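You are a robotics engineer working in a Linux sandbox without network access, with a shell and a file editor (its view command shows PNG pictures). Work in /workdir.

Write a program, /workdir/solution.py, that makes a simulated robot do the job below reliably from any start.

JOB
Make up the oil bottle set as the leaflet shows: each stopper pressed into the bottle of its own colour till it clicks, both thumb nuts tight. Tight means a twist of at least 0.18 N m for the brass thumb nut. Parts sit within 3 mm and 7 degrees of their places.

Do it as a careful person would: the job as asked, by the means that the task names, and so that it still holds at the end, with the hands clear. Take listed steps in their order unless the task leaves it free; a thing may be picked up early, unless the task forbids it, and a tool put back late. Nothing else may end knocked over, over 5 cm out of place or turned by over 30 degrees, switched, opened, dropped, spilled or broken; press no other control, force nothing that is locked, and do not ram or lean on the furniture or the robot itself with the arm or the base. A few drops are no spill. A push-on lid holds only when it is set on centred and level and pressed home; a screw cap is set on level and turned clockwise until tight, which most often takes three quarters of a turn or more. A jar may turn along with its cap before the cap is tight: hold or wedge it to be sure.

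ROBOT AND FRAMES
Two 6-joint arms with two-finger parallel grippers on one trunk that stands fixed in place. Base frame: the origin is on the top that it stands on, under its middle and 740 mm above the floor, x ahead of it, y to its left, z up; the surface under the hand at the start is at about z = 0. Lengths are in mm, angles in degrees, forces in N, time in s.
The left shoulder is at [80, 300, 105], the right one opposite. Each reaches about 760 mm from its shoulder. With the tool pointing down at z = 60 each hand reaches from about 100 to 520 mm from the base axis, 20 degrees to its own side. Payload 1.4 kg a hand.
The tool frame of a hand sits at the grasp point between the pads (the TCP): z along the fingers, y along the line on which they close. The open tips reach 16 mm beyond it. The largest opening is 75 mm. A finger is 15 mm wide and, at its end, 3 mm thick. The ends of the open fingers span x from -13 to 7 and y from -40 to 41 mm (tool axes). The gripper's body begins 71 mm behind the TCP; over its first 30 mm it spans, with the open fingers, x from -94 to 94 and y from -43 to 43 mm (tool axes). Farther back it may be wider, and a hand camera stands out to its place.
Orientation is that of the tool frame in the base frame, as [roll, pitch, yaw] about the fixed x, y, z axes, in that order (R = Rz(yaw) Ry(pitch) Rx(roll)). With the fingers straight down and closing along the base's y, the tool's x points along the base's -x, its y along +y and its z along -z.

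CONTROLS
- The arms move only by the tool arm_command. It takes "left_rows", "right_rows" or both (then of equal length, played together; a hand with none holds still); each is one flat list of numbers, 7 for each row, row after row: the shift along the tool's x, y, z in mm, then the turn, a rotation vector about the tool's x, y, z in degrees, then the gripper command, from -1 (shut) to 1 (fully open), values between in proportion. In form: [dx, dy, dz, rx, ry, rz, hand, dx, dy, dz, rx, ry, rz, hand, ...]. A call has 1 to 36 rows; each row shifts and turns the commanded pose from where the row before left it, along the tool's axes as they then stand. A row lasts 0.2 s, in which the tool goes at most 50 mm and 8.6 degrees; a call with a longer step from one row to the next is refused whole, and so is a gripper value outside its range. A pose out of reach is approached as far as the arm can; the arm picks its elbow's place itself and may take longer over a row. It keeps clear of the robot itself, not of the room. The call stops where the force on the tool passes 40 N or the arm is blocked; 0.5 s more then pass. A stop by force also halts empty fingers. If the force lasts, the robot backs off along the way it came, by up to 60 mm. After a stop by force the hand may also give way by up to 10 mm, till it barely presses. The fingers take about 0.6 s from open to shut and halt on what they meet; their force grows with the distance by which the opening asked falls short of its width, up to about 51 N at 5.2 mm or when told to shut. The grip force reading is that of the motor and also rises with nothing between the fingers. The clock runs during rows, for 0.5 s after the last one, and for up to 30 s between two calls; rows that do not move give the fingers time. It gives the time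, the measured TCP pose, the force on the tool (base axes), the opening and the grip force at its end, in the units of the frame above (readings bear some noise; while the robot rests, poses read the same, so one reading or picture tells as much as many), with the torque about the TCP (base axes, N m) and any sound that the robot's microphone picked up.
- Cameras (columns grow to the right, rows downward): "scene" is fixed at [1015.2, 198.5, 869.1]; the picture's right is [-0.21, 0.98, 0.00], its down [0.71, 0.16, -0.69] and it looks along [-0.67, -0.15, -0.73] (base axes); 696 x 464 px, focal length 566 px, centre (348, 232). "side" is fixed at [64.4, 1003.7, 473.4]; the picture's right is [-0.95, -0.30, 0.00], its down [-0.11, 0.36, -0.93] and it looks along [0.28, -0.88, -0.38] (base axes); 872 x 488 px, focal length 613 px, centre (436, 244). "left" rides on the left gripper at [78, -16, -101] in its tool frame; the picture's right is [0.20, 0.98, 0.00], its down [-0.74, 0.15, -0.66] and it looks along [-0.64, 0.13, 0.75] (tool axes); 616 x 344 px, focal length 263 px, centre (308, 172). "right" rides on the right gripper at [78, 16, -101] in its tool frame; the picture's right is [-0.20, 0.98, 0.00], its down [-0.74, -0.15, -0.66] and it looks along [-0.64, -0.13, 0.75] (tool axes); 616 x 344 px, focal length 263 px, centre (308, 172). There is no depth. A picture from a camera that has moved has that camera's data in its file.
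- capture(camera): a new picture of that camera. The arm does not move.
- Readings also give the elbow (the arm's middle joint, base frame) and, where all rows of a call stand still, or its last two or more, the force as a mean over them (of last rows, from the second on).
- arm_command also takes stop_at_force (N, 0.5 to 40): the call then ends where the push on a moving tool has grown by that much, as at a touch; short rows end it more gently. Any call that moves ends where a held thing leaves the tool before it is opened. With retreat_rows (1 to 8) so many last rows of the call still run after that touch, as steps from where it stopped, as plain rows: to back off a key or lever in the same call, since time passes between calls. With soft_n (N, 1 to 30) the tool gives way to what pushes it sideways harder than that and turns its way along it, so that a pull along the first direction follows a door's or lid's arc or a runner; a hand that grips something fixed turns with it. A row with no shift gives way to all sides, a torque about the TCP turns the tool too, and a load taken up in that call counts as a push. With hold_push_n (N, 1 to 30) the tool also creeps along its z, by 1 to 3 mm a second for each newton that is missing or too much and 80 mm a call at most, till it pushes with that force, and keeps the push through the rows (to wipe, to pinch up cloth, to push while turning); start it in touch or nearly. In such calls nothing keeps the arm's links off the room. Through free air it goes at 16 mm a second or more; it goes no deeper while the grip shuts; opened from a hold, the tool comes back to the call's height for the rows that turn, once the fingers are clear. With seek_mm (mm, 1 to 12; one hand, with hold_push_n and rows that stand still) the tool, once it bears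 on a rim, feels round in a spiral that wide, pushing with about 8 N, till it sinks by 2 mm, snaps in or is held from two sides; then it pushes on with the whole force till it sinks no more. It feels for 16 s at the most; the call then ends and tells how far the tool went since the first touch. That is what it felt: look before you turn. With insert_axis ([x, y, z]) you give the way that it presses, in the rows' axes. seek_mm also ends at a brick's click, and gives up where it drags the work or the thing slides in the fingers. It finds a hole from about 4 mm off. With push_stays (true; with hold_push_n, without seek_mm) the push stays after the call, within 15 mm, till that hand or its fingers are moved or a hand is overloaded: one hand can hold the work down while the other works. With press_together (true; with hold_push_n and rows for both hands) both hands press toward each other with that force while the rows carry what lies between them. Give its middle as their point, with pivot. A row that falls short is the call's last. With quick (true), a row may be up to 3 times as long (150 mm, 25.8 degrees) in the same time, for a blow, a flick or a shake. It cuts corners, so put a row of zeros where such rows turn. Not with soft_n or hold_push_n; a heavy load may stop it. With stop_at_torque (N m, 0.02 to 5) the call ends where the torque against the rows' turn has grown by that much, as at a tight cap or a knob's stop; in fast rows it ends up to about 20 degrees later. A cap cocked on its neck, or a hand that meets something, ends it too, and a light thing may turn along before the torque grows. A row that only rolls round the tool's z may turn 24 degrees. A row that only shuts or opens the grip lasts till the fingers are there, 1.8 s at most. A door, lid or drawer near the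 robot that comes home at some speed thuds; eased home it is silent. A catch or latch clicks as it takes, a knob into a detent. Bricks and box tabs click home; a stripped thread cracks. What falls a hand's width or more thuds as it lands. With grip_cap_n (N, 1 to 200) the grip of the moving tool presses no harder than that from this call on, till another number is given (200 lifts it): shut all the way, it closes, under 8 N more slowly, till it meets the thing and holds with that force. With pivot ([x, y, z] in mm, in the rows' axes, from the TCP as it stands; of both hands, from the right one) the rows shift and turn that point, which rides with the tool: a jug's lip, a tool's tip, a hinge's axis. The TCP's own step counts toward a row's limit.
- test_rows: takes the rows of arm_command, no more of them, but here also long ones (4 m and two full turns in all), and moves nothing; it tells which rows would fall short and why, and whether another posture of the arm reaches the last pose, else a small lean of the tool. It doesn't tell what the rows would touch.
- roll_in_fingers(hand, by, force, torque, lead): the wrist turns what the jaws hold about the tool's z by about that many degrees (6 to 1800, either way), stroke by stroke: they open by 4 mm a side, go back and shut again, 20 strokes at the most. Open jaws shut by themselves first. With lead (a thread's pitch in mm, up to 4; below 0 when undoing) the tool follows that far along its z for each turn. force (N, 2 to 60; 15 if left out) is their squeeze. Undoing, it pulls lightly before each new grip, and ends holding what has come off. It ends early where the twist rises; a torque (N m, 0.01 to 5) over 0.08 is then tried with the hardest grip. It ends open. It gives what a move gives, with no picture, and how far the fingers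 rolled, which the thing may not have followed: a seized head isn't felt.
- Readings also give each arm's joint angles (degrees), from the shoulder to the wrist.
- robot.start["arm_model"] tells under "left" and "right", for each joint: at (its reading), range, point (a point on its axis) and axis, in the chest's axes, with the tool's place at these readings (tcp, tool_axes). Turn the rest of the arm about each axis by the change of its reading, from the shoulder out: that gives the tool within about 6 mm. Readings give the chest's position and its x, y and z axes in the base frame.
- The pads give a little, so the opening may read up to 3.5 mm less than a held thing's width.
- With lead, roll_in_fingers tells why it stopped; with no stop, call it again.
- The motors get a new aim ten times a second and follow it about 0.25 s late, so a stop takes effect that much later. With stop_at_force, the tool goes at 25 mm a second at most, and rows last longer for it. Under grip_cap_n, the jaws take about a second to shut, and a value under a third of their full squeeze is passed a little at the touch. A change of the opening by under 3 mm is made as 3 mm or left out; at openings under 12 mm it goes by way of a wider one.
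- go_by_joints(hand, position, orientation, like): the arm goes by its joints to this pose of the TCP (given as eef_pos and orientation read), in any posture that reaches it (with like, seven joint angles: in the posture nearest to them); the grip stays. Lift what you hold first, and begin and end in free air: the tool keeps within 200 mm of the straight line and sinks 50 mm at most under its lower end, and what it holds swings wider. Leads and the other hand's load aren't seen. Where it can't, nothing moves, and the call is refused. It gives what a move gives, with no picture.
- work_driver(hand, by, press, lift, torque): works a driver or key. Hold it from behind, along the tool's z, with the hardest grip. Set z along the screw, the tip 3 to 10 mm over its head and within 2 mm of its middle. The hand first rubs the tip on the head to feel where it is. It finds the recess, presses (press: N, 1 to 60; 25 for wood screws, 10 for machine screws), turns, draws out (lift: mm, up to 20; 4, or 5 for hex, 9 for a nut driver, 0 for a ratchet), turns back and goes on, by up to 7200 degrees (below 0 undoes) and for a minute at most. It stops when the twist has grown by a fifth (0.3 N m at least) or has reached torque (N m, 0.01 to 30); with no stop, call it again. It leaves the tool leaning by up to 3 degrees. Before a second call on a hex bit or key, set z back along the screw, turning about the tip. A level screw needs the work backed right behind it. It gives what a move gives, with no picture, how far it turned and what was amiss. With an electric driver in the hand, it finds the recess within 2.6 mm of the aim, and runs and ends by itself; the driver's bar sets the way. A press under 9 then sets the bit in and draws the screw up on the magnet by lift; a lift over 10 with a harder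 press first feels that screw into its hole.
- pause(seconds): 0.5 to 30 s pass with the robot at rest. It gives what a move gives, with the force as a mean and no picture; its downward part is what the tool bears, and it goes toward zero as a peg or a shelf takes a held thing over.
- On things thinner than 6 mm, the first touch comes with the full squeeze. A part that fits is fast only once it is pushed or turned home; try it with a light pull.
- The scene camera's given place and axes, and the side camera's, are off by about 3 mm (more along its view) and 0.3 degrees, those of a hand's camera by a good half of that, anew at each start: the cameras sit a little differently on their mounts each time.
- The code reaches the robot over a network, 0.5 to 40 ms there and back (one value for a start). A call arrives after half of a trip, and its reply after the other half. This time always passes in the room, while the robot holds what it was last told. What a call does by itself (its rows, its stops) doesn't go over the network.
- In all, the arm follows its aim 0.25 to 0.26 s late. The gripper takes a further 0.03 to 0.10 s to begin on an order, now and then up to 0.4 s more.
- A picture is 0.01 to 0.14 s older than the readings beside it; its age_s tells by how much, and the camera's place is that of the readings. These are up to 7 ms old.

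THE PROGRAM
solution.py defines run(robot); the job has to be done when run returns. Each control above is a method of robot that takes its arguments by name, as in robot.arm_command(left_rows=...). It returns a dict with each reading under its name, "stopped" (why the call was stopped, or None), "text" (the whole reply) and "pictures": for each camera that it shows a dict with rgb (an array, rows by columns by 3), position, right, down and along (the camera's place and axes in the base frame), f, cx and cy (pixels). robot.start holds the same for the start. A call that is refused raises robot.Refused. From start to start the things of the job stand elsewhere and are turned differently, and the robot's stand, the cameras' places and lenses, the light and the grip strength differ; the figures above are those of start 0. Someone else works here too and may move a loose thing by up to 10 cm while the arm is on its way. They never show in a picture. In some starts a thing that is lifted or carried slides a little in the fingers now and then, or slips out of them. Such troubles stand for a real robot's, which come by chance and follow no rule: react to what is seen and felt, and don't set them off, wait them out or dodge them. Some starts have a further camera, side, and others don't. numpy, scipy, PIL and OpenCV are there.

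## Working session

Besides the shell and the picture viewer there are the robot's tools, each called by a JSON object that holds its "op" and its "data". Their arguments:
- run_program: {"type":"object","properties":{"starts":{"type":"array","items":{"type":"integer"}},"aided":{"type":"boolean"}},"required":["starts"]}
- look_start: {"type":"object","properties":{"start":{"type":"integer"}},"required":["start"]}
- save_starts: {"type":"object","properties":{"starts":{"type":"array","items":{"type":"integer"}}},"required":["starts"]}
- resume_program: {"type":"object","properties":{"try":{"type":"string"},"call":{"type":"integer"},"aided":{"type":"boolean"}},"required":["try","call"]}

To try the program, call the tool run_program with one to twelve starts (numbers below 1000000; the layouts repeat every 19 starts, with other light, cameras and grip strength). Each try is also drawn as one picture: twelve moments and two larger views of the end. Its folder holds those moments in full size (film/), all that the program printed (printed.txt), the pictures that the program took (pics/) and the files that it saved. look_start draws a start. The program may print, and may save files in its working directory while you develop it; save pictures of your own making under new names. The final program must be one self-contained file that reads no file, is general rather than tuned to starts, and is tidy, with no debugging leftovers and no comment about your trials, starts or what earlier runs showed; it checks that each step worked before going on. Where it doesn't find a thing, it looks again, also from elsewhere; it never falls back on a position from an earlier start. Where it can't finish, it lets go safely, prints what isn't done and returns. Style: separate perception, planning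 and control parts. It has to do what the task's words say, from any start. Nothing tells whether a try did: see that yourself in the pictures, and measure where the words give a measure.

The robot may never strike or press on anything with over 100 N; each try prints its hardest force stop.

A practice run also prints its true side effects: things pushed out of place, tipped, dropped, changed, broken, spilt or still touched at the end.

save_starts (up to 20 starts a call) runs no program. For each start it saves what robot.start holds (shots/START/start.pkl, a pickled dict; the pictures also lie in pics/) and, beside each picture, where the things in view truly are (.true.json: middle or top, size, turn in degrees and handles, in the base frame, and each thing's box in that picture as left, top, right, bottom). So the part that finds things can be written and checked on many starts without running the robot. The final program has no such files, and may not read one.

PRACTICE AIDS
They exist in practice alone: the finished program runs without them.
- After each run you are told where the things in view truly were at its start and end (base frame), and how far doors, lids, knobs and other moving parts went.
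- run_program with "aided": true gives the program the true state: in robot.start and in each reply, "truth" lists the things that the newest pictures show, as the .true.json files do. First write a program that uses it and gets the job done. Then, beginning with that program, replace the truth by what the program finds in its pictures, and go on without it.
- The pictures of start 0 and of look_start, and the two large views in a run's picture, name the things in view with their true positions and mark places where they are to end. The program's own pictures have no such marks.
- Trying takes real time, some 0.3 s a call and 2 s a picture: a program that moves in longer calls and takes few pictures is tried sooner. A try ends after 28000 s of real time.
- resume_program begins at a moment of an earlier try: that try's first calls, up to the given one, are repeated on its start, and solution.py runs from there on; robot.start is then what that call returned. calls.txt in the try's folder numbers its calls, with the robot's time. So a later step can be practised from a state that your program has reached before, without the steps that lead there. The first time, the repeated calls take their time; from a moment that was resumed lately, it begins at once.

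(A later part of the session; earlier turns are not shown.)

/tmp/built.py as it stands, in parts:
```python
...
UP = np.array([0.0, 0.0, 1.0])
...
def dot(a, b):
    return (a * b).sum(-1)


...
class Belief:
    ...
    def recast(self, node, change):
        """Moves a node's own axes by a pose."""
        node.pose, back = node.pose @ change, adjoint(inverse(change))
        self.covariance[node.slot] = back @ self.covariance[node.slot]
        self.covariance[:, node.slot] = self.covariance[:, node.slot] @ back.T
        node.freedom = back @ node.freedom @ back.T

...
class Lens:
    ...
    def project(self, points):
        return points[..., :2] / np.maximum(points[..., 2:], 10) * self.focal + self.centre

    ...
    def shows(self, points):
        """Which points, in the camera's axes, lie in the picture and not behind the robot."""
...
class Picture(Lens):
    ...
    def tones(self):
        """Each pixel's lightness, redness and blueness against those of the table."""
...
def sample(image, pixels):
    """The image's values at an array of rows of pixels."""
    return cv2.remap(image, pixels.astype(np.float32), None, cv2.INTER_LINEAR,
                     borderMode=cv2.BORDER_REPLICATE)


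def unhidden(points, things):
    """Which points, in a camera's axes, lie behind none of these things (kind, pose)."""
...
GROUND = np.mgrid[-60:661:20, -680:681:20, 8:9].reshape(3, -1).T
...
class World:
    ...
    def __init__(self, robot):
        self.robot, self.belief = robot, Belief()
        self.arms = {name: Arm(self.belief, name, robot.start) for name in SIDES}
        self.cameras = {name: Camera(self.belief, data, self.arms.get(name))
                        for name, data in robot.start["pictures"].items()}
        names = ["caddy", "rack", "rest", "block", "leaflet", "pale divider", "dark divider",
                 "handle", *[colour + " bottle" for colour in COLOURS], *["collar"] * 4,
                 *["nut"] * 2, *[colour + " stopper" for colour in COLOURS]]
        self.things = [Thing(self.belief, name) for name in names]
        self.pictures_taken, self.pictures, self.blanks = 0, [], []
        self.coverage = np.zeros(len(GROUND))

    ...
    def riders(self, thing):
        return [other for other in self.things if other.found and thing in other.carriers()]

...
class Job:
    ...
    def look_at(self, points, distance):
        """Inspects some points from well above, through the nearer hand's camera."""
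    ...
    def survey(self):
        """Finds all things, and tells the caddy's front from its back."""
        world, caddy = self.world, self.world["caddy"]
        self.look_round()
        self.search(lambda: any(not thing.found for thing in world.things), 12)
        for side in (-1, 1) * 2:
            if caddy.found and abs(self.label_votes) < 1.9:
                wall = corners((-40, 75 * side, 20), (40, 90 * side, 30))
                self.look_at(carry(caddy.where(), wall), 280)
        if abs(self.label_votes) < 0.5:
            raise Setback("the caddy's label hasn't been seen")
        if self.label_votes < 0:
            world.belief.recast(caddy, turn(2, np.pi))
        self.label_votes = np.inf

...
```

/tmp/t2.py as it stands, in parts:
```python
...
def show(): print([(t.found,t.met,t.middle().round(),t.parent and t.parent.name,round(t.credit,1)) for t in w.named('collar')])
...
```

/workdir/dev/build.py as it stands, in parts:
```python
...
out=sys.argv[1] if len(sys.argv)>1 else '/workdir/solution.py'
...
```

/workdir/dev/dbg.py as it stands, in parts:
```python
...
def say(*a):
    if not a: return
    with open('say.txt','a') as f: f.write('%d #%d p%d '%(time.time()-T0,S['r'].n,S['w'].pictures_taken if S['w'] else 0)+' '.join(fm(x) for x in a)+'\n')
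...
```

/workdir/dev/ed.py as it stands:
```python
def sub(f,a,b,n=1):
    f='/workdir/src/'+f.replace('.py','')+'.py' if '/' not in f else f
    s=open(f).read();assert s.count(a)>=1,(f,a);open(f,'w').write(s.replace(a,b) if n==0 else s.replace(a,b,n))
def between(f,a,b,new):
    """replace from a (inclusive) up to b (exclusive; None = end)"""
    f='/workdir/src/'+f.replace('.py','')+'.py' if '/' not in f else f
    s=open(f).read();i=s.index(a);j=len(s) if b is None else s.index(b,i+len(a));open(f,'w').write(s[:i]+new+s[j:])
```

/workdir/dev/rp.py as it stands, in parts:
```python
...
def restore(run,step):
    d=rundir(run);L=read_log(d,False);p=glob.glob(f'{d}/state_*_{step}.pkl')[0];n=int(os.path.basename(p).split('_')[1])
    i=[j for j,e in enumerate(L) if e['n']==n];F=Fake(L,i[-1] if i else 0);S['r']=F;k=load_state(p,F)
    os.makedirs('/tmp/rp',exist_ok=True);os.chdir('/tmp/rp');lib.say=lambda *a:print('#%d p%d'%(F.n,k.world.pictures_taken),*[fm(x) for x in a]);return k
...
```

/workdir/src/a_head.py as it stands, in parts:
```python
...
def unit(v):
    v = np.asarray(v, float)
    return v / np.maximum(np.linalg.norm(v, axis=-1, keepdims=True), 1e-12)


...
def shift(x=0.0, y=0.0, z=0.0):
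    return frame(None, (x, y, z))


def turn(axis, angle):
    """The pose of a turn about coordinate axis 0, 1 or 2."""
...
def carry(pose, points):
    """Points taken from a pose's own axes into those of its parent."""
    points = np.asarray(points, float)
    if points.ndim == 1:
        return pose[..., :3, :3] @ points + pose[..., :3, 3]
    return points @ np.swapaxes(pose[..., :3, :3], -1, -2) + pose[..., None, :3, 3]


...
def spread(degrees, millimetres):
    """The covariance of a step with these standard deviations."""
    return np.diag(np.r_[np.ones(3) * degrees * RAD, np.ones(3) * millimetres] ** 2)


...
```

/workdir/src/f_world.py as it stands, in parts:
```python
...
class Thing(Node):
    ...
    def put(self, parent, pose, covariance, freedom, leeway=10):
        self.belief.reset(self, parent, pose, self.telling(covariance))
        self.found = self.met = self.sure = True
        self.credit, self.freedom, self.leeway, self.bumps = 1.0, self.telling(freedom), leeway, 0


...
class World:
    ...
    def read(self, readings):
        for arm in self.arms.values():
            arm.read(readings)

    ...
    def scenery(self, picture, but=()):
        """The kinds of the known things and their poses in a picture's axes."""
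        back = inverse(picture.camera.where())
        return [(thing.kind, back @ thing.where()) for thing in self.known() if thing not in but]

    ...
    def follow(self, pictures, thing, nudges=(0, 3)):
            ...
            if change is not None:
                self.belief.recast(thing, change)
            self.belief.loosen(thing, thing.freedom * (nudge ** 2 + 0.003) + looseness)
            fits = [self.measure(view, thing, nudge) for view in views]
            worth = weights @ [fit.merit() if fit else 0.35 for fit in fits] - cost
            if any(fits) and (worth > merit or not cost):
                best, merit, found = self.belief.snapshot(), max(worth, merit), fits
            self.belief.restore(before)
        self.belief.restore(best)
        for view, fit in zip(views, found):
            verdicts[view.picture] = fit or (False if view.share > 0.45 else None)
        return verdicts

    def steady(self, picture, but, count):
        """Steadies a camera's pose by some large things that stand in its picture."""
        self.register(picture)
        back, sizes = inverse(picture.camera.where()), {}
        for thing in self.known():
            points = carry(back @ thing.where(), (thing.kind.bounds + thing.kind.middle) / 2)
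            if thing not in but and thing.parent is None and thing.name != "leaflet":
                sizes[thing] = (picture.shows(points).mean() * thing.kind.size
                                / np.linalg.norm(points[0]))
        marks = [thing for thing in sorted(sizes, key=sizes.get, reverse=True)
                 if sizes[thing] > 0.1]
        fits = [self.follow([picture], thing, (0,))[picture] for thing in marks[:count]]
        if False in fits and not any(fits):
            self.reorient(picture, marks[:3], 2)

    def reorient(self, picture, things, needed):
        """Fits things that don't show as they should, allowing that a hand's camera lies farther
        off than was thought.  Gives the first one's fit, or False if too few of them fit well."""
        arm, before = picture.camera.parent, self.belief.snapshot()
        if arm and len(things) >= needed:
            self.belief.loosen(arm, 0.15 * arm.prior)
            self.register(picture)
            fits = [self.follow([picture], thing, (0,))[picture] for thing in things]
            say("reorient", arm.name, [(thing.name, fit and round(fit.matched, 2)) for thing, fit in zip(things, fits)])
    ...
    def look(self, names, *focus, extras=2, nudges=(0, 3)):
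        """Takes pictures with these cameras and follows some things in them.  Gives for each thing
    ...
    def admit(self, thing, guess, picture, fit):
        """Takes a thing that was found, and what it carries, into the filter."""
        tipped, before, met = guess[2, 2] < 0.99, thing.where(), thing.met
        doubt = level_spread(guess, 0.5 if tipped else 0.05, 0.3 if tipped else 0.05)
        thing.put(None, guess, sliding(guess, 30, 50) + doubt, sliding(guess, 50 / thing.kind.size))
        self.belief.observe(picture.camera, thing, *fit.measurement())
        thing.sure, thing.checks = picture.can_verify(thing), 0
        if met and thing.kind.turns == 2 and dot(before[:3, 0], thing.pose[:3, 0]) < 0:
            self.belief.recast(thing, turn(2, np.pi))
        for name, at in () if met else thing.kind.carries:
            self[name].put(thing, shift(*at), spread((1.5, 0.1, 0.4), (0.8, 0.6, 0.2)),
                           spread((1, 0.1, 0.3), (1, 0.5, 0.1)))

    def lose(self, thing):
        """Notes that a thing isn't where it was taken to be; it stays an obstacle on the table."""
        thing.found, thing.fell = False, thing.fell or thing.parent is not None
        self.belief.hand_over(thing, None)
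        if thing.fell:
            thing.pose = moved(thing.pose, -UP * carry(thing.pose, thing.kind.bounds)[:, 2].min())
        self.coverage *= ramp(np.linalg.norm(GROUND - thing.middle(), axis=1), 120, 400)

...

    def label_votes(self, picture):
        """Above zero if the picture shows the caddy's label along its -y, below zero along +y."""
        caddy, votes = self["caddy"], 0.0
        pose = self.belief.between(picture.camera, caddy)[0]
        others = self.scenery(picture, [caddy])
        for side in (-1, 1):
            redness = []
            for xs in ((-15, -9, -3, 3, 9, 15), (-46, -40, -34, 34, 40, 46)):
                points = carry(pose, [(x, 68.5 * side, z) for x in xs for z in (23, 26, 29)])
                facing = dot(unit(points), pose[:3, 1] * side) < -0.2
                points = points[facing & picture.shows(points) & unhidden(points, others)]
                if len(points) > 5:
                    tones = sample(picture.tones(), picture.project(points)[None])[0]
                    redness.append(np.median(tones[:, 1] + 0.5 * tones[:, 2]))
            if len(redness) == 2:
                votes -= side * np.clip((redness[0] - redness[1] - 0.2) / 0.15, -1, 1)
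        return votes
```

View /workdir/v/a.jpg

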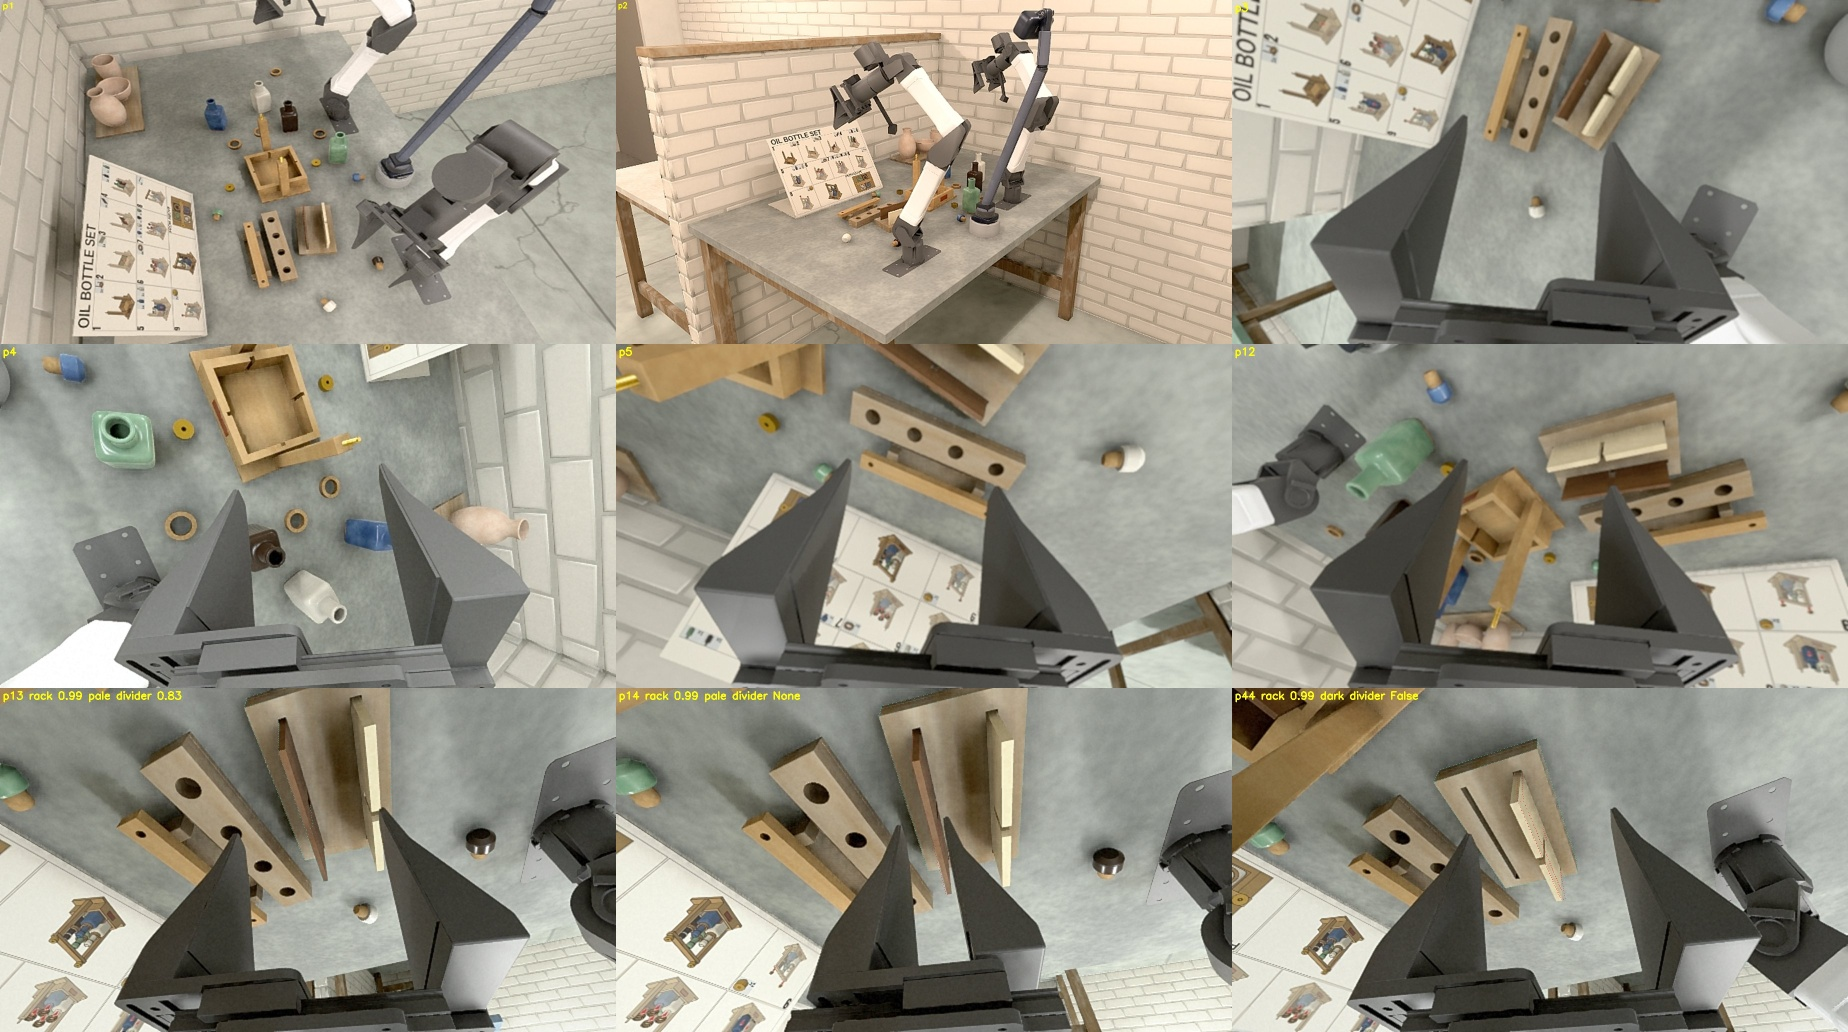

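```bash
cd /workdir; cat src/d_belief.py; sed -n '/    def look(self, names/,/def guesses/p' src/f_world.py; cat dev/pj.py | head -60
```

```text
# ======================================================================
# Perception: what is known about the arms, the cameras and the things
# ======================================================================
class Belief:
    """One Kalman filter over the errors of all poses."""

    def __init__(self):
        self.covariance = np.zeros((0, 0))
        self.nodes = []

    def enrol(self, node, covariance):
        start = len(self.covariance)
        self.covariance = block_diag(self.covariance, covariance)
        self.nodes.append(node)
        return slice(start, len(self.covariance))

    def between(self, first, second):
        """The second node's pose in the first's axes (None: the room's), and its derivative."""
        pose, change = second.locate()
        if first is None:
            return pose, change
        base, base_change = first.locate()
        pose = inverse(base) @ pose
        return pose, change - adjoint(inverse(pose)) @ base_change

    def expect(self, first, second):
        """The second node's pose in the first's axes, and its covariance."""
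        pose, change = self.between(first, second)
        return pose, change @ self.covariance @ change.T

    def observe(self, first, second, pose, information, pull=np.zeros(6)):
        """Takes in a measured pose of the second node in the first's axes.  A step x from
        that pose costs x information x / 2 - pull x."""
        total = np.zeros(len(self.covariance))
        for _ in range(3):
            now, change = self.between(first, second)
            shared = self.covariance @ change.T
            gain = shared @ np.linalg.inv(np.eye(6) + information @ change @ shared)
            step = gain @ (pull - information @ (step_between(pose, now) - change @ total)) - total
            total += step
            for node in self.nodes:
                node.correct(step[node.slot])
            if np.abs(change @ step)[:3].max() < 0.3 * RAD:
                break
        self.covariance -= gain @ information @ shared.T
        self.covariance = (self.covariance + self.covariance.T) / 2

    def snapshot(self):
        return self.covariance.copy(), [dict(vars(node)) for node in self.nodes]

    def restore(self, snapshot):
        self.covariance = snapshot[0].copy()
        for node, state in zip(self.nodes, snapshot[1]):
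            vars(node).update(state)

    def loosen(self, node, covariance):
        self.covariance[node.slot, node.slot] += covariance

    def reset(self, node, parent, pose, covariance):
        node.parent, node.pose = parent, pose
        self.covariance[node.slot] = self.covariance[:, node.slot] = 0
        self.loosen(node, covariance)

    def recast(self, node, change):
        """Moves a node's own axes by a pose."""
        node.pose, back = node.pose @ change, adjoint(inverse(change))
        self.covariance[node.slot] = back @ self.covariance[node.slot]
        self.covariance[:, node.slot] = self.covariance[:, node.slot] @ back.T
        node.freedom = back @ node.freedom @ back.T

    def hand_over(self, node, parent):
        """From now on the node rides on this parent."""
        node.pose, change = self.between(parent, node)
        node.parent = parent
        self.covariance[node.slot] = change @ self.covariance
        self.covariance[:, node.slot] = self.covariance @ change.T


class Node:
    """A pose in the filter.  It rides on its parent, or stands in the room."""

    def __init__(self, belief, parent, pose, covariance):
        self.belief, self.parent, self.pose = belief, parent, pose
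        self.slot = belief.enrol(self, covariance)

    def locate(self):
        """The pose in the room, and its derivative by the filter's state."""
        if self.parent is None:
            pose, change = self.pose, np.zeros((6, len(self.belief.covariance)))
        else:
            pose, change = self.parent.locate()
            pose, change = pose @ self.pose, adjoint(inverse(self.pose)) @ change
        change[:, self.slot] += np.eye(6)
        return pose, change

    def where(self):
        return self.pose if self.parent is None else self.parent.where() @ self.pose

    def correct(self, step):
        if step.any():
            self.pose = nudged(self.pose, step)


class Arm:
    """An arm's readings, and by how much its tool truly lies off them.

    The errors are, six of each: the joints' zeros, their sag under weight, the base's pose, the
    joints' slack (which changes as they move) and the tool's slack.  The readings are about right
    for the tool's place in the middle of its reach, so the base's shift offsets the zeros there."""

    MIDDLE = np.array([0, 20, -8, -12, 0, 0]) * RAD
    ZERO = np.array([1.5, 1.0, 0.7, 3.0, 2.5, 2.5]) * RAD
    SAG = np.array([0, 0.06, 0.11, 0.26, 0.7, 0]) * RAD
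    BASE = np.array([0, -0.8 * RAD, 0, 0, 0, 2.5])
    SLACK = np.r_[np.array([0.1, 0.1, 0.1, 0.15, 0.2, 0.25]) * RAD, [0.05 * RAD] * 3, [0.7] * 3]

    def __init__(self, belief, name, readings):
        self.belief, self.name, self.side = belief, name, SIDES[name]
        self.errors, offsets = np.r_[np.zeros(6), self.SAG, self.BASE, np.zeros(12)], np.eye(30)
        offsets[15:18, :6] = -(tool_pose(self.side, self.MIDDLE)[:3, :3]
                               @ joint_effects(self.side, self.MIDDLE)[3:])
        self.prior = offsets @ block_diag(np.diag(np.r_[self.ZERO, 0.6 * self.SAG] ** 2),
                                          spread(0.35, 3), np.diag(self.SLACK ** 2)) @ offsets.T
        self.slot = belief.enrol(self, self.prior)
        self.joints = self.memo = None
        self.read(readings)

    def read(self, readings):
        """Takes in new readings; the slack is the less known the farther the joints went."""
        value = {key[len(self.name) + 1:]: item for key, item in readings.items()
                 if key.startswith(self.name + "_")}
        joints = (np.array(value["joint angles"])[[0, 1, 3, 4, 5, 6]] - (0, 0, 90, 90, 90, 0)) * RAD
        joints *= (-self.side, 1, 1, 1, self.side, self.side)
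        if self.joints is not None:
            way = np.linalg.norm(joints - self.joints) / RAD
            self.unsettle(way / 40 + min(way, 2) / 25)
        self.joints, self.memo = joints, None
        self.reading = frame(Rotation.from_euler("xyz", value["orientation"], degrees=True)
                             .as_matrix(), value["eef_pos"])
        self.opening, self.torque = value["opening"], np.array(value["wrist_torque"])
        self.force = np.array(value["force"])

    def unsettle(self, amount):
        kept = np.exp(-amount)
        slack = slice(self.slot.start + 18, self.slot.stop)
        self.errors[18:] *= kept
        self.belief.covariance[slack] *= kept
        self.belief.covariance[:, slack] *= kept
        self.belief.covariance[slack, slack] += np.diag(self.SLACK ** 2) * (1 - kept ** 2)
        self.memo = None

    def strain(self, millimetres):
        """Allows for the links' giving way to a push by about so much."""
        tool = slice(self.slot.start + 24, self.slot.stop)
        self.belief.covariance[tool, tool] += level_spread(
            self.where(), millimetres / 6, np.array([0.5, 0.5, 1]) * millimetres)

    def bent(self, joints):
        """The true angles at these readings."""
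        zero, sag, _, slack, _ = self.errors.reshape(5, 6)
        return joints + zero + sag * weight_torques(self.side, joints) + slack

    def base(self):
        return nudged(shift(300), self.errors[12:18]) @ shift(-300)

    def tool_at(self, joints):
        return nudged(self.base() @ tool_pose(self.side, self.bent(joints)), self.errors[24:])

    def joints_to(self, pose):
        """The readings at which the tool truly has this pose."""
        pose = inverse(self.base()) @ pose @ inverse(nudged(np.eye(4), self.errors[24:]))
        true = joints = joints_for(self.side, pose)
        for _ in range(2):
            known = np.nan_to_num(joints)
            joints = true + known - self.bent(known)
        return joints

    def where(self):
        if self.memo is None:
            self.memo = (self.tool_at(self.joints) @ inverse(tool_pose(self.side, self.joints))
                         @ self.reading)
        return self.memo

    def locate(self):
        pose = self.where()
        effects = joint_effects(self.side, self.bent(self.joints))
        change = np.zeros((6, len(self.belief.covariance)))
        change[:, self.slot] = np.hstack([
            effects, effects * weight_torques(self.side, self.joints),
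            adjoint(inverse(pose) @ shift(300)), effects, np.eye(6)])
        return pose, change

    def correct(self, step):
        self.errors, self.memo = self.errors + step, None
    def look(self, names, *focus, extras=2, nudges=(0, 3)):
        """Takes pictures with these cameras and follows some things in them.  Gives for each thing
        its best fit, False if it is missing, or None if no camera has a good view of it."""
        self.pictures, verdicts = [self.photograph(name) for name in names], {}
        for picture in self.pictures:
            self.steady(picture, focus, extras)
        for thing in focus:
            base = verdicts.get((thing.carriers() or [None])[0], dict.fromkeys(self.pictures, True))
            verdicts[thing] = self.follow(
                [picture for picture, fit in base.items()
                 if fit or fit is None and not picture.is_far_from(thing)], thing, nudges)
            for picture, fit in verdicts[thing].items():
                if fit is False and thing.parent is None and any(verdicts[thing].values()):
                    verdicts[thing][picture] = self.reorient(picture, [thing], 1)
        self.verdicts = verdicts
        return [max(fits.values(), key=lambda fit: fit.matched if fit else -(fit is None),
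                    default=None) for fits in verdicts.values()]

    def guesses(self, picture, kind, shape, rest, near):
from dbg import *
exec(open('/workdir/dev/cfg.py').read())
exec(open('/workdir/dev/exp.py').read())
_complete=Job.complete
def complete(job,seat):
    i=job.seats.index(seat)
    if S.get('last')!=i: save_state(job,str(i));S['last']=i
    _complete(job,seat)
Job.complete=complete
_survey=Job.survey
def survey(job):
    S['w']=job.world;S['job']=job;_survey(job);save_state(job,'s');S['logging']=True
    if not MOVE: Job.place_caddy=lambda job:None
Job.survey=survey
if STEPS is not None: Job.open_seats=lambda job:[job.seats[i] for i in STEPS if not job.seats[i].is_done()]
def run(robot):
    robot=wrap(robot);lib.run(robot)
    for c in robot.start['pictures']: robot.capture(camera=c)
    say('END')

depth=[0];EV=open('events2.pk','wb') if os.path.exists('/workdir/solution.py') and '/runs/' in os.getcwd() else None
ix=lambda t:None if t is None else S['w'].things.index(t)
def st(s): return S['job'].seats.index(s) if s in S['job'].seats else ('spot',s.name,s.pose)
def hook(name,make):
    f=getattr(World,name)
    def g(s,*a,**kw):
        if not depth[0] and S.get('logging') and EV: pickle.dump(make(s,*a,**kw),EV);EV.flush()
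        depth[0]+=1
        try: return f(s,*a,**kw)
        finally: depth[0]-=1
    setattr(World,name,g)
hook('read',lambda s,r:('read',S['r'].n))
hook('look',lambda s,n,*f,**kw:('look',S['r'].n+1,n,[ix(t) for t in f],kw))
hook('inspect',lambda s,n,*a:('inspect',S['r'].n+1,n))
hook('recheck',lambda s,n,t,*a:('recheck2',S['r'].n+1,n,ix(t),a))
hook('judge',lambda s,p,t,f:('judge',ix(t)))
hook('lose',lambda s,t:('lose',ix(t)))
hook('note_grasp',lambda s,a,t,h:('grasp',a.name,ix(t),h))
hook('note_release',lambda s,t,seat,spin:('release',ix(t),st(seat),spin))
hook('note_inside',lambda s,t,seat:('inside',ix(t),st(seat)))
hook('note_bump',lambda s,t,seat:('bump',ix(t),st(seat)))
hook('note_touch',lambda s,a:('touch',a.name))
hook('note_turn',lambda s,t,seat,a:('turn',ix(t),st(seat),a))
```

```bash
cd /workdir; cat > /tmp/e.py <<'E'
import sys; sys.path.insert(0,'/workdir/dev')
from ed import *
f='src/f_world.py'
sub(f,"""        self.belief.restore(best)
        for view, fit in zip(views, found):
            verdicts[view.picture] = fit or (False if view.share > 0.45 else None)
        return verdicts
""","""        self.belief.restore(best)
        for view, fit in zip(views, found):
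            verdicts[view.picture] = fit or (False if view.share > 0.45 else None)
            if fit and thing.name == "rack":
                self.tell_dividers(view.picture)
        return verdicts

    def tone_of(self, picture, thing, points):
        \"\"\"The median tone at points in a thing's axes; NaN if too few of them show.\"\"\"
        points = carry(self.belief.between(picture.camera, thing)[0], points)
        points = points[picture.shows(points) & unhidden(points, self.scenery(picture, [thing]))]
        if len(points) < 6:
            return np.full(3, np.nan)
        return np.median(sample(picture.tones(), picture.project(points)[None])[0], 0)

    def tell_dividers(self, picture):
        \"\"\"Turns the rack round if the divider that was taken for the pale one looks the darker.\"\"\"
        rack, dividers = self["rack"], [self["pale divider"], self["dark divider"]]
        if all(divider.found and divider.parent is rack and divider.pose[2, 2] > 0.9
               for divider in dividers):
            points = [(x, 0, z) for x in (-54, -42, -30, -18, 18, 30, 42, 54) for z in (42, 48, 54)]
            pale, dark = (self.tone_of(picture, divider, points)[0] for divider in dividers)
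            self.contrast = pale - dark
            if dark - pale > 0.35:
                say("rack turned round", dark - pale)
                self.belief.recast(rack, turn(2, np.pi))
                self.note_load(rack)
""")
between(f,"        if met and thing.kind.turns == 2 and dot(","    def lose(self, thing):","""        if not met:
            self.note_load(thing)
        elif thing.kind.turns <= 2 and dot(before[:3, 0], thing.pose[:3, 0]) < 0:
            self.belief.recast(thing, turn(2, np.pi))
        if thing.name == "rack":
            self.tell_dividers(picture)

    def note_load(self, thing):
        \"\"\"Notes that a thing carries the parts that it is meant for.\"\"\"
        for name, at in thing.kind.carries:
            self[name].put(thing, shift(*at), spread((1.5, 0.1, 0.4), (0.8, 0.6, 0.2)),
                           spread((1, 0.1, 0.3), (1, 0.5, 0.1)))

""")
between(f,"    def label_votes(self, picture):",None,"""    def label_votes(self, picture):
        \"\"\"Above zero if the picture shows the caddy's label along its -y, below zero along +y.\"\"\"
        caddy, votes = self["caddy"], 0.0
        pose = self.belief.between(picture.camera, caddy)[0]
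        for side in (-1, 1):
            if dot(unit(carry(pose, (0, 68.5 * side, 26))), pose[:3, 1] * side) < -0.2:
                label, wall = (
                    self.tone_of(picture, caddy,
                                 [(x, 68.5 * side, z) for x in xs for z in (23, 26, 29)])
                    for xs in ((-15, -9, -3, 3, 9, 15), (-46, -40, -34, 34, 40, 46)))
                redness = (label - wall) @ (0, 1, 0.5)
                votes -= side * np.nan_to_num(np.clip((redness - 0.2) / 0.15, -1, 1))
        return votes
""")
E
cp src/f_world.py /tmp/f_world_old.py; python /tmp/e.py; cat dev/build.py
cat > /tmp/t22.py <<'E'
import sys; sys.path.insert(0,'/workdir/dev')
from rp import *
import glob
old={};exec(open('/tmp/f_world_old.py').read(),dict(vars(lib)),old)
for d in sorted(glob.glob('/workdir/runs/04[6-9]_*'))[int(sys.argv[1])::2]:
    run=os.path.basename(d);k=restore(run,'s');w=k.world;F=S['r'];L=F.L;out=[];lv=[];lib.say=lambda *a:out.append('FLIP') if 'rack' in str(a[0]) else None
    n0=F.i
    for i,e in enumerate(L[1:n0+16],1):
        if e['name']!='capture':
            if 'left_eef_pos' in e['r']: w.read(e['r'])
            continue
        F.i=i-1;cam=e['kw']['camera'];w.contrast=None
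        w.look([cam],w['rack'],nudges=(0,))
        if w.contrast is not None: out.append('%s:%.2f'%(cam[:2],w.contrast))
        if i<n0:
            a,b=w.label_votes(w.pictures[0]),old['World'].label_votes(w,w.pictures[0])
            if a or b: lv.append('%.1f/%.1f'%(a,b))
    print(run,*out,'|',*lv,flush=True)
E
(timeout 560 python /tmp/t22.py 0 > /tmp/o0.txt 2>&1 &); timeout 560 python /tmp/t22.py 1 > /tmp/o1.txt 2>&1; sleep 5; cat /tmp/o0.txt /tmp/o1.txt
```

```text
"""builds solution.py from src/"""
import glob,sys,re
parts=[]
for f in sorted(glob.glob('/workdir/src/[a-z]_*.py')):
    parts.append(''.join(l for l in open(f) if not l.lstrip().startswith(('say(','self.verdicts =','self.force ='))).strip('\n'))
text='\n\n\n'.join(parts)+'\n'
compile(text,'solution.py','exec')
out=sys.argv[1] if len(sys.argv)>1 else '/workdir/solution.py'
open(out,'w').write(text)
print(len(text.split('\n')),'lines;',sum(len(l)>100 for l in text.split('\n')),'long')
046_start1004 sc:1.38 si:1.33 le:1.34 le:1.48 le:1.24 le:1.23 le:2.03 le:1.84 le:1.94 le:1.50 le:1.89 | 1.0/1.0 1.0/1.0
046_start1006 sc:1.09 si:1.34 le:1.42 le:nan le:nan ri:0.87 | 1.0/1.0 1.0/1.0
046_start1008 sc:1.24 si:1.32 le:1.34 ri:nan ri:nan ri:nan ri:nan ri:nan ri:nan | 1.0/1.0 1.0/1.0 1.0/1.0
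046_start1010 sc:1.10 si:1.27 le:1.46 le:1.11 le:1.38 le:nan ri:nan ri:1.24 le:1.02 ri:1.19 ri:nan ri:nan le:1.48 le:1.78 le:1.77 le:1.39 le:1.75 | 1.0/1.0
047_start1005 sc:0.96 si:nan le:0.95 ri:nan ri:1.52 ri:nan ri:nan | 1.0/1.0 1.0/1.0
047_start1012 sc:1.01 si:1.37 le:1.41 le:0.96 le:1.23 le:1.50 le:1.93 le:1.93 le:1.45 le:1.85 | 1.0/1.0 1.0/1.0 1.0/1.0 1.0/1.0
047_start1014 sc:1.30 si:0.99 le:nan ri:1.26 le:nan ri:1.51 ri:1.89 ri:2.02 ri:1.62 ri:1.53 ri:nan | 1.0/1.0 1.0/1.0 1.0/1.0 1.0/1.0
047_start1016 sc:1.04 si:1.33 le:1.53 le:nan le:1.68 | 1.0/1.0 1.0/1.0
048_start1005 sc:0.96 si:nan le:0.95 ri:nan ri:nan ri:1.47 ri:nan sc:0.97 si:nan ri:nan | 1.0/1.0 1.0/1.0
048_start1013 sc:1.07 si:1.21 le:1.24 le:1.29 ri:1.00 ri:1.01 ri:0.97 ri:0.98 ri:1.02 | 1.0/1.0 1.0/1.0 1.0/1.0
049_start1019 sc:1.18 si:1.15 le:1.33 le:0.84 le:nan le:1.15 ri:nan ri:nan ri:nan ri:nan | 1.0/1.0 1.0/1.0 1.0/1.0 1.0/1.0 1.0/1.0
049_start1021 FLIP sc:-0.56 si:1.19 le:1.19 le:1.28 le:1.15 le:1.32 ri:0.94 ri:0.82 sc:0.85 si:1.20 ri:1.12 sc:0.90 si:1.23 ri:1.18 | 1.0/1.0 1.0/1.0
049_start1023 sc:1.11 si:1.34 le:1.25 le:1.12 le:nan le:1.34 le:nan | 1.0/1.0 1.0/1.0
046_start1005 sc:1.05 si:nan le:1.10 ri:nan ri:1.68 sc:1.17 si:nan sc:1.16 si:nan le:1.13 ri:nan ri:nan | 1.0/1.0 1.0/1.0
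046_start1007 sc:1.35 si:1.34 le:1.28 ri:nan le:1.35 le:nan | 1.0/1.0 1.0/1.0 1.0/1.0 1.0/1.0
046_start1009 sc:1.06 si:1.19 le:1.42 le:1.09 le:nan | 1.0/1.0 1.0/1.0 1.0/1.0
046_start1011 sc:1.11 si:1.24 le:1.45 le:0.89 le:1.26 ri:nan ri:nan | 1.0/1.0 1.0/1.0 1.0/1.0
047_start1010 sc:1.11 si:1.26 le:1.44 le:1.05 le:1.40 le:nan le:1.00 ri:nan le:0.99 le:1.53 le:1.80 le:1.72 le:1.40 le:1.66 | 1.0/1.0
047_start1013 sc:1.07 si:1.21 le:1.25 le:1.29 ri:1.00 ri:0.98 ri:0.98 ri:0.97 ri:0.97 | 1.0/1.0 1.0/1.0 1.0/1.0
047_start1015 sc:1.05 si:1.34 le:1.38 le:nan ri:1.18 le:nan le:nan le:nan le:nan le:1.15 | 1.0/1.0 0.0/1.0 1.0/1.0
047_start1017 sc:1.32 si:1.33 le:1.11 le:0.89 ri:nan ri:1.24 ri:nan ri:1.26 le:nan | 1.0/1.0
048_start1010 sc:1.11 si:1.27 le:1.46 le:1.06 le:1.40 le:nan le:1.02 ri:nan le:1.43 le:1.52 le:1.77 le:1.71 le:1.56 le:1.83 le:0.94 | 1.0/1.0 1.0/1.0
048_start1018 sc:0.85 si:0.83 le:1.34 ri:1.05 ri:nan le:1.35 ri:nan le:1.12 le:1.51 le:1.68 le:1.67 le:1.34 le:1.51 | 1.0/1.0
049_start1020 sc:1.06 si:1.25 le:1.30 le:1.04 le:nan le:1.24 ri:nan ri:1.50 ri:1.72 ri:1.73 ri:1.72 ri:1.64 ri:1.60 | 1.0/1.0 1.0/1.0 1.0/1.0
049_start1022 sc:0.95 si:1.21 le:1.01 | 1.0/1.0 1.0/1.0 1.0/1.0
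049_start1024 sc:1.04 si:1.15 le:0.99 ri:nan ri:1.65 ri:nan ri:nan ri:nan | 1.0/1.0 1.0/1.0
```

```bash
cd /workdir; cat > /tmp/e.py <<'E'
import sys; sys.path.insert(0,'/workdir/dev')
from ed import *
f='src/f_world.py'
sub(f,"            self.contrast = pale - dark\n","            self.dividers_told |= abs(pale - dark) > 0.35\n")
sub(f,"        self.coverage = np.zeros(len(GROUND))","        self.coverage, self.dividers_told = np.zeros(len(GROUND)), False")
sub(f,"""        if not met:
            self.note_load(thing)
        elif thing.kind.turns <= 2 and dot(before[:3, 0], thing.pose[:3, 0]) < 0:
            self.belief.recast(thing, turn(2, np.pi))
        if thing.name == "rack":
""","""        two_ways = thing.kind.turns == 2 or len(self.riders(thing)) < len(thing.kind.carries)
        if not met:
            self.note_load(thing)
        elif two_ways and dot(before[:3, 0], thing.pose[:3, 0]) < 0:
            self.belief.recast(thing, turn(2, np.pi))
        if thing.name == "rack":
            self.dividers_told = False
""")
f='src/k_flow.py'
sub(f,"""        \"\"\"Finds all things, and tells the caddy's front from its back.\"\"\"
        world, caddy = self.world, self.world["caddy"]
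""","""        \"\"\"Finds all things, and tells the dividers apart and the caddy's front from its back.\"\"\"
        world, caddy, rack = self.world, self.world["caddy"], self.world["rack"]
""")
sub(f,"""        for side in (-1, 1) * 2:
            if caddy.found""","""        for side in (-1, 1) * 2:
            if rack.found and not world.dividers_told:
                self.look_at(rack.points() + 40 * UP, 300 + 40 * side)
            if caddy.found""")
E
python /tmp/e.py; sed -n '/def admit/,/def lose/p' src/f_world.py; grep -n "World.__init__\|def __init__" dev/mock.py | head; timeout 400 python dev/mock.py "[(5,1)]" 2>&1 | tail -5; python dev/build.py /tmp/built.py
```

```text
    def admit(self, thing, guess, picture, fit):
        """Takes a thing that was found, and what it carries, into the filter."""
        tipped, before, met = guess[2, 2] < 0.99, thing.where(), thing.met
        doubt = level_spread(guess, 0.5 if tipped else 0.05, 0.3 if tipped else 0.05)
        thing.put(None, guess, sliding(guess, 30, 50) + doubt, sliding(guess, 50 / thing.kind.size))
        self.belief.observe(picture.camera, thing, *fit.measurement())
        thing.sure, thing.checks = picture.can_verify(thing), 0
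        two_ways = thing.kind.turns == 2 or len(self.riders(thing)) < len(thing.kind.carries)
        if not met:
            self.note_load(thing)
        elif two_ways and dot(before[:3, 0], thing.pose[:3, 0]) < 0:
            self.belief.recast(thing, turn(2, np.pi))
        if thing.name == "rack":
            self.dividers_told = False
            self.tell_dividers(picture)

    def note_load(self, thing):
        """Notes that a thing carries the parts that it is meant for."""
        for name, at in thing.kind.carries:
            self[name].put(thing, shift(*at), spread((1.5, 0.1, 0.4), (0.8, 0.6, 0.2)),
                           spread((1, 0.1, 0.3), (1, 0.5, 0.1)))

    def lose(self, thing):
33:    def __init__(s,st): s.start=st
(5, 1) ok 89s 29min moves 19 worst 15 
3313 lines; 0 long
```

```bash
cd /workdir; for r in 048_start1018 049_start1019 049_start1023; do echo == $r; grep -v search runs/$r/say.txt | grep -B7 -A6 SETBACK | cut -c1-200; done
```

```text
== 048_start1018
2647 #1161 p419    twist 97.5 T 0.17 [-1.5 0.1 6.0] 
2654 #1162 p419    twist 99.0 T 0.04 [0.0 0.4 6.9] 
2661 #1163 p419    twist 102.0 T 0.07 [-0.3 -0.7 7.0] 
2669 #1164 p419    twist 105.0 T 0.08 [-1.4 -0.3 6.4] 
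2677 #1165 p419    twist 108.0 T 0.05 [-0.7 1.0 7.6] 
2684 #1166 p419    twist 111.0 T 0.06 [0.2 0.2 7.7] 
2691 #1167 p419    twist 114.0 T 0.02 [-0.3 0.7 7.0] 
2704 #1173 p422 SETBACK the nut isn't where it was
2722 #1187 p428 == fasten nut right 15.7 65.0
2736 #1201 p436   off [0.4 0.4 -0.6] sunk 0.0
2744 #1203 p436    twist 3.0 T 0.21 [-0.1 -1.3 6.1] 
2750 #1204 p436    twist 4.5 T 0.19 [0.2 0.3 7.1] 
2755 #1205 p436    twist 6.0 T 0.23 [0.7 0.3 7.9] 
2759 #1206 p436    twist 7.5 T 0.19 [-0.1 -0.7 7.6] 
== 049_start1019
181 #18 p8 stand [210.0 20.0 -0.0] 140.0
199 #21 p9 == green bottle right 9.3 to None [250.0 -260.0 0.0] hold [1.3 -9.9 15.0 -1.3 -0.3 115.8]
206 #28 p12   off [-0.7 0.3 -1.2] sunk 0.0
207 #29 p12 gripped green bottle opening 23.5
215 #33 p14    miss [-0.6 0.2 -0.5 1.3 -2.2 41.1] F [0.1 0.6 -0.9]
219 #35 p15    miss [-0.1 -0.1 -0.1 -0.9 -0.8 -0.8] F [-0.3 0.2 -1.5]
219 #35 p15   down -0.8
229 #42 p17 SETBACK the collar isn't where it was
306 #52 p23 stand [210.0 0.0 -0.0] 170.0
319 #54 p24 == collar right 12.2 to None [470.0 -360.0 0.0] hold [0.0 0.0 -30.0 -0.9 0.5 15.5]
325 #61 p27   off [0.3 -0.0 1.2] sunk 0.0
326 #62 p27 gripped collar opening 38.5
341 #67 p29    miss [-0.3 0.0 -0.1 0.3 -1.2 47.8] F [-4.4 -0.8 -1.6]
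345 #69 p30    miss [-0.3 -0.0 0.0 0.2 -0.2 1.5] F [-1.0 0.3 0.9]
--
1223 #620 p274   pressed 19 False [232.6 -45.3 145.1] [-1.4 -1.6 0.0]
1230 #621 p274 heard: snap
1230 #621 p274   pressed 23 True [231.9 -45.7 143.3] [-0.4 -1.4 -0.5]
1245 #630 p277 == blue stopper left 7.2 to blue bottle [0.0 0.0 128.0] hold [6.3 -47.7 14.1 -5.0 -1.3 11.3]
1251 #637 p280   off [0.2 -1.1 0.8] sunk 0.0
1252 #638 p280 gripped blue stopper opening 25.6
1272 #649 p286    miss [-6.1 19.9 -0.7 -4.2 -0.7 40.5] F [0.3 0.7 0.3]
1272 #649 p286 SETBACK the blue stopper has turned in the fingers
1296 #663 p296    miss [0.4 -0.1 0.1 -0.5 1.1 39.1] F [0.0 0.4 0.1]
1300 #667 p298    miss [-0.0 0.0 0.0 0.5 0.1 18.6] F [-0.7 -0.4 -0.6]
1305 #670 p300    miss [0.0 -0.0 0.1 0.3 0.1 7.0] F [0.0 1.0 1.1]
1305 #670 p300   gate 16 0 height 7.0
1310 #673 p302    miss [0.9 -0.9 -0.6 1.3 1.0 2.0] F [-1.3 0.8 1.7]
1310 #673 p302   down 2.0
== 049_start1023
801 #426 p195    miss [0.5 1.0 0.2 -1.8 -0.9 59.1] F [-0.4 0.7 0.0]
805 #430 p197    miss [-0.0 -0.2 -0.1 0.4 0.3 40.2] F [0.2 -0.2 0.5]
809 #433 p199    miss [0.2 -0.1 -0.1 0.3 0.5 27.6] F [-0.7 -0.5 -0.6]
809 #433 p199   gate 36.5 0 height 27.6
812 #436 p201    miss [0.1 -0.2 0.0 -0.2 -0.1 4.3] F [0.2 1.0 0.7]
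812 #436 p201   down -1.7
823 #445 p204 == collar right 6.4 to white bottle [0.0 0.0 91.5] hold [4.6 -3.5 104.9 0.4 -1.6 15.4]
827 #451 p208 SETBACK the collar isn't where it was
845 #464 p215 == collar right 8.0 to white bottle [0.0 0.0 91.5] hold [-0.7 -5.0 -15.0 -1.6 0.4 15.4]
851 #472 p218   off [0.2 -0.2 1.0] sunk 0.2
852 #473 p218 gripped collar opening 38.4
873 #484 p224    miss [0.0 0.2 0.2 2.7 0.5 58.3] F [1.4 0.1 1.2]
877 #488 p226    miss [-0.2 0.1 0.0 -0.4 0.0 40.2] F [-0.1 -0.9 -0.7]
881 #491 p228    miss [0.1 -0.1 -0.1 0.0 -0.3 28.0] F [-0.4 0.1 -0.7]
```

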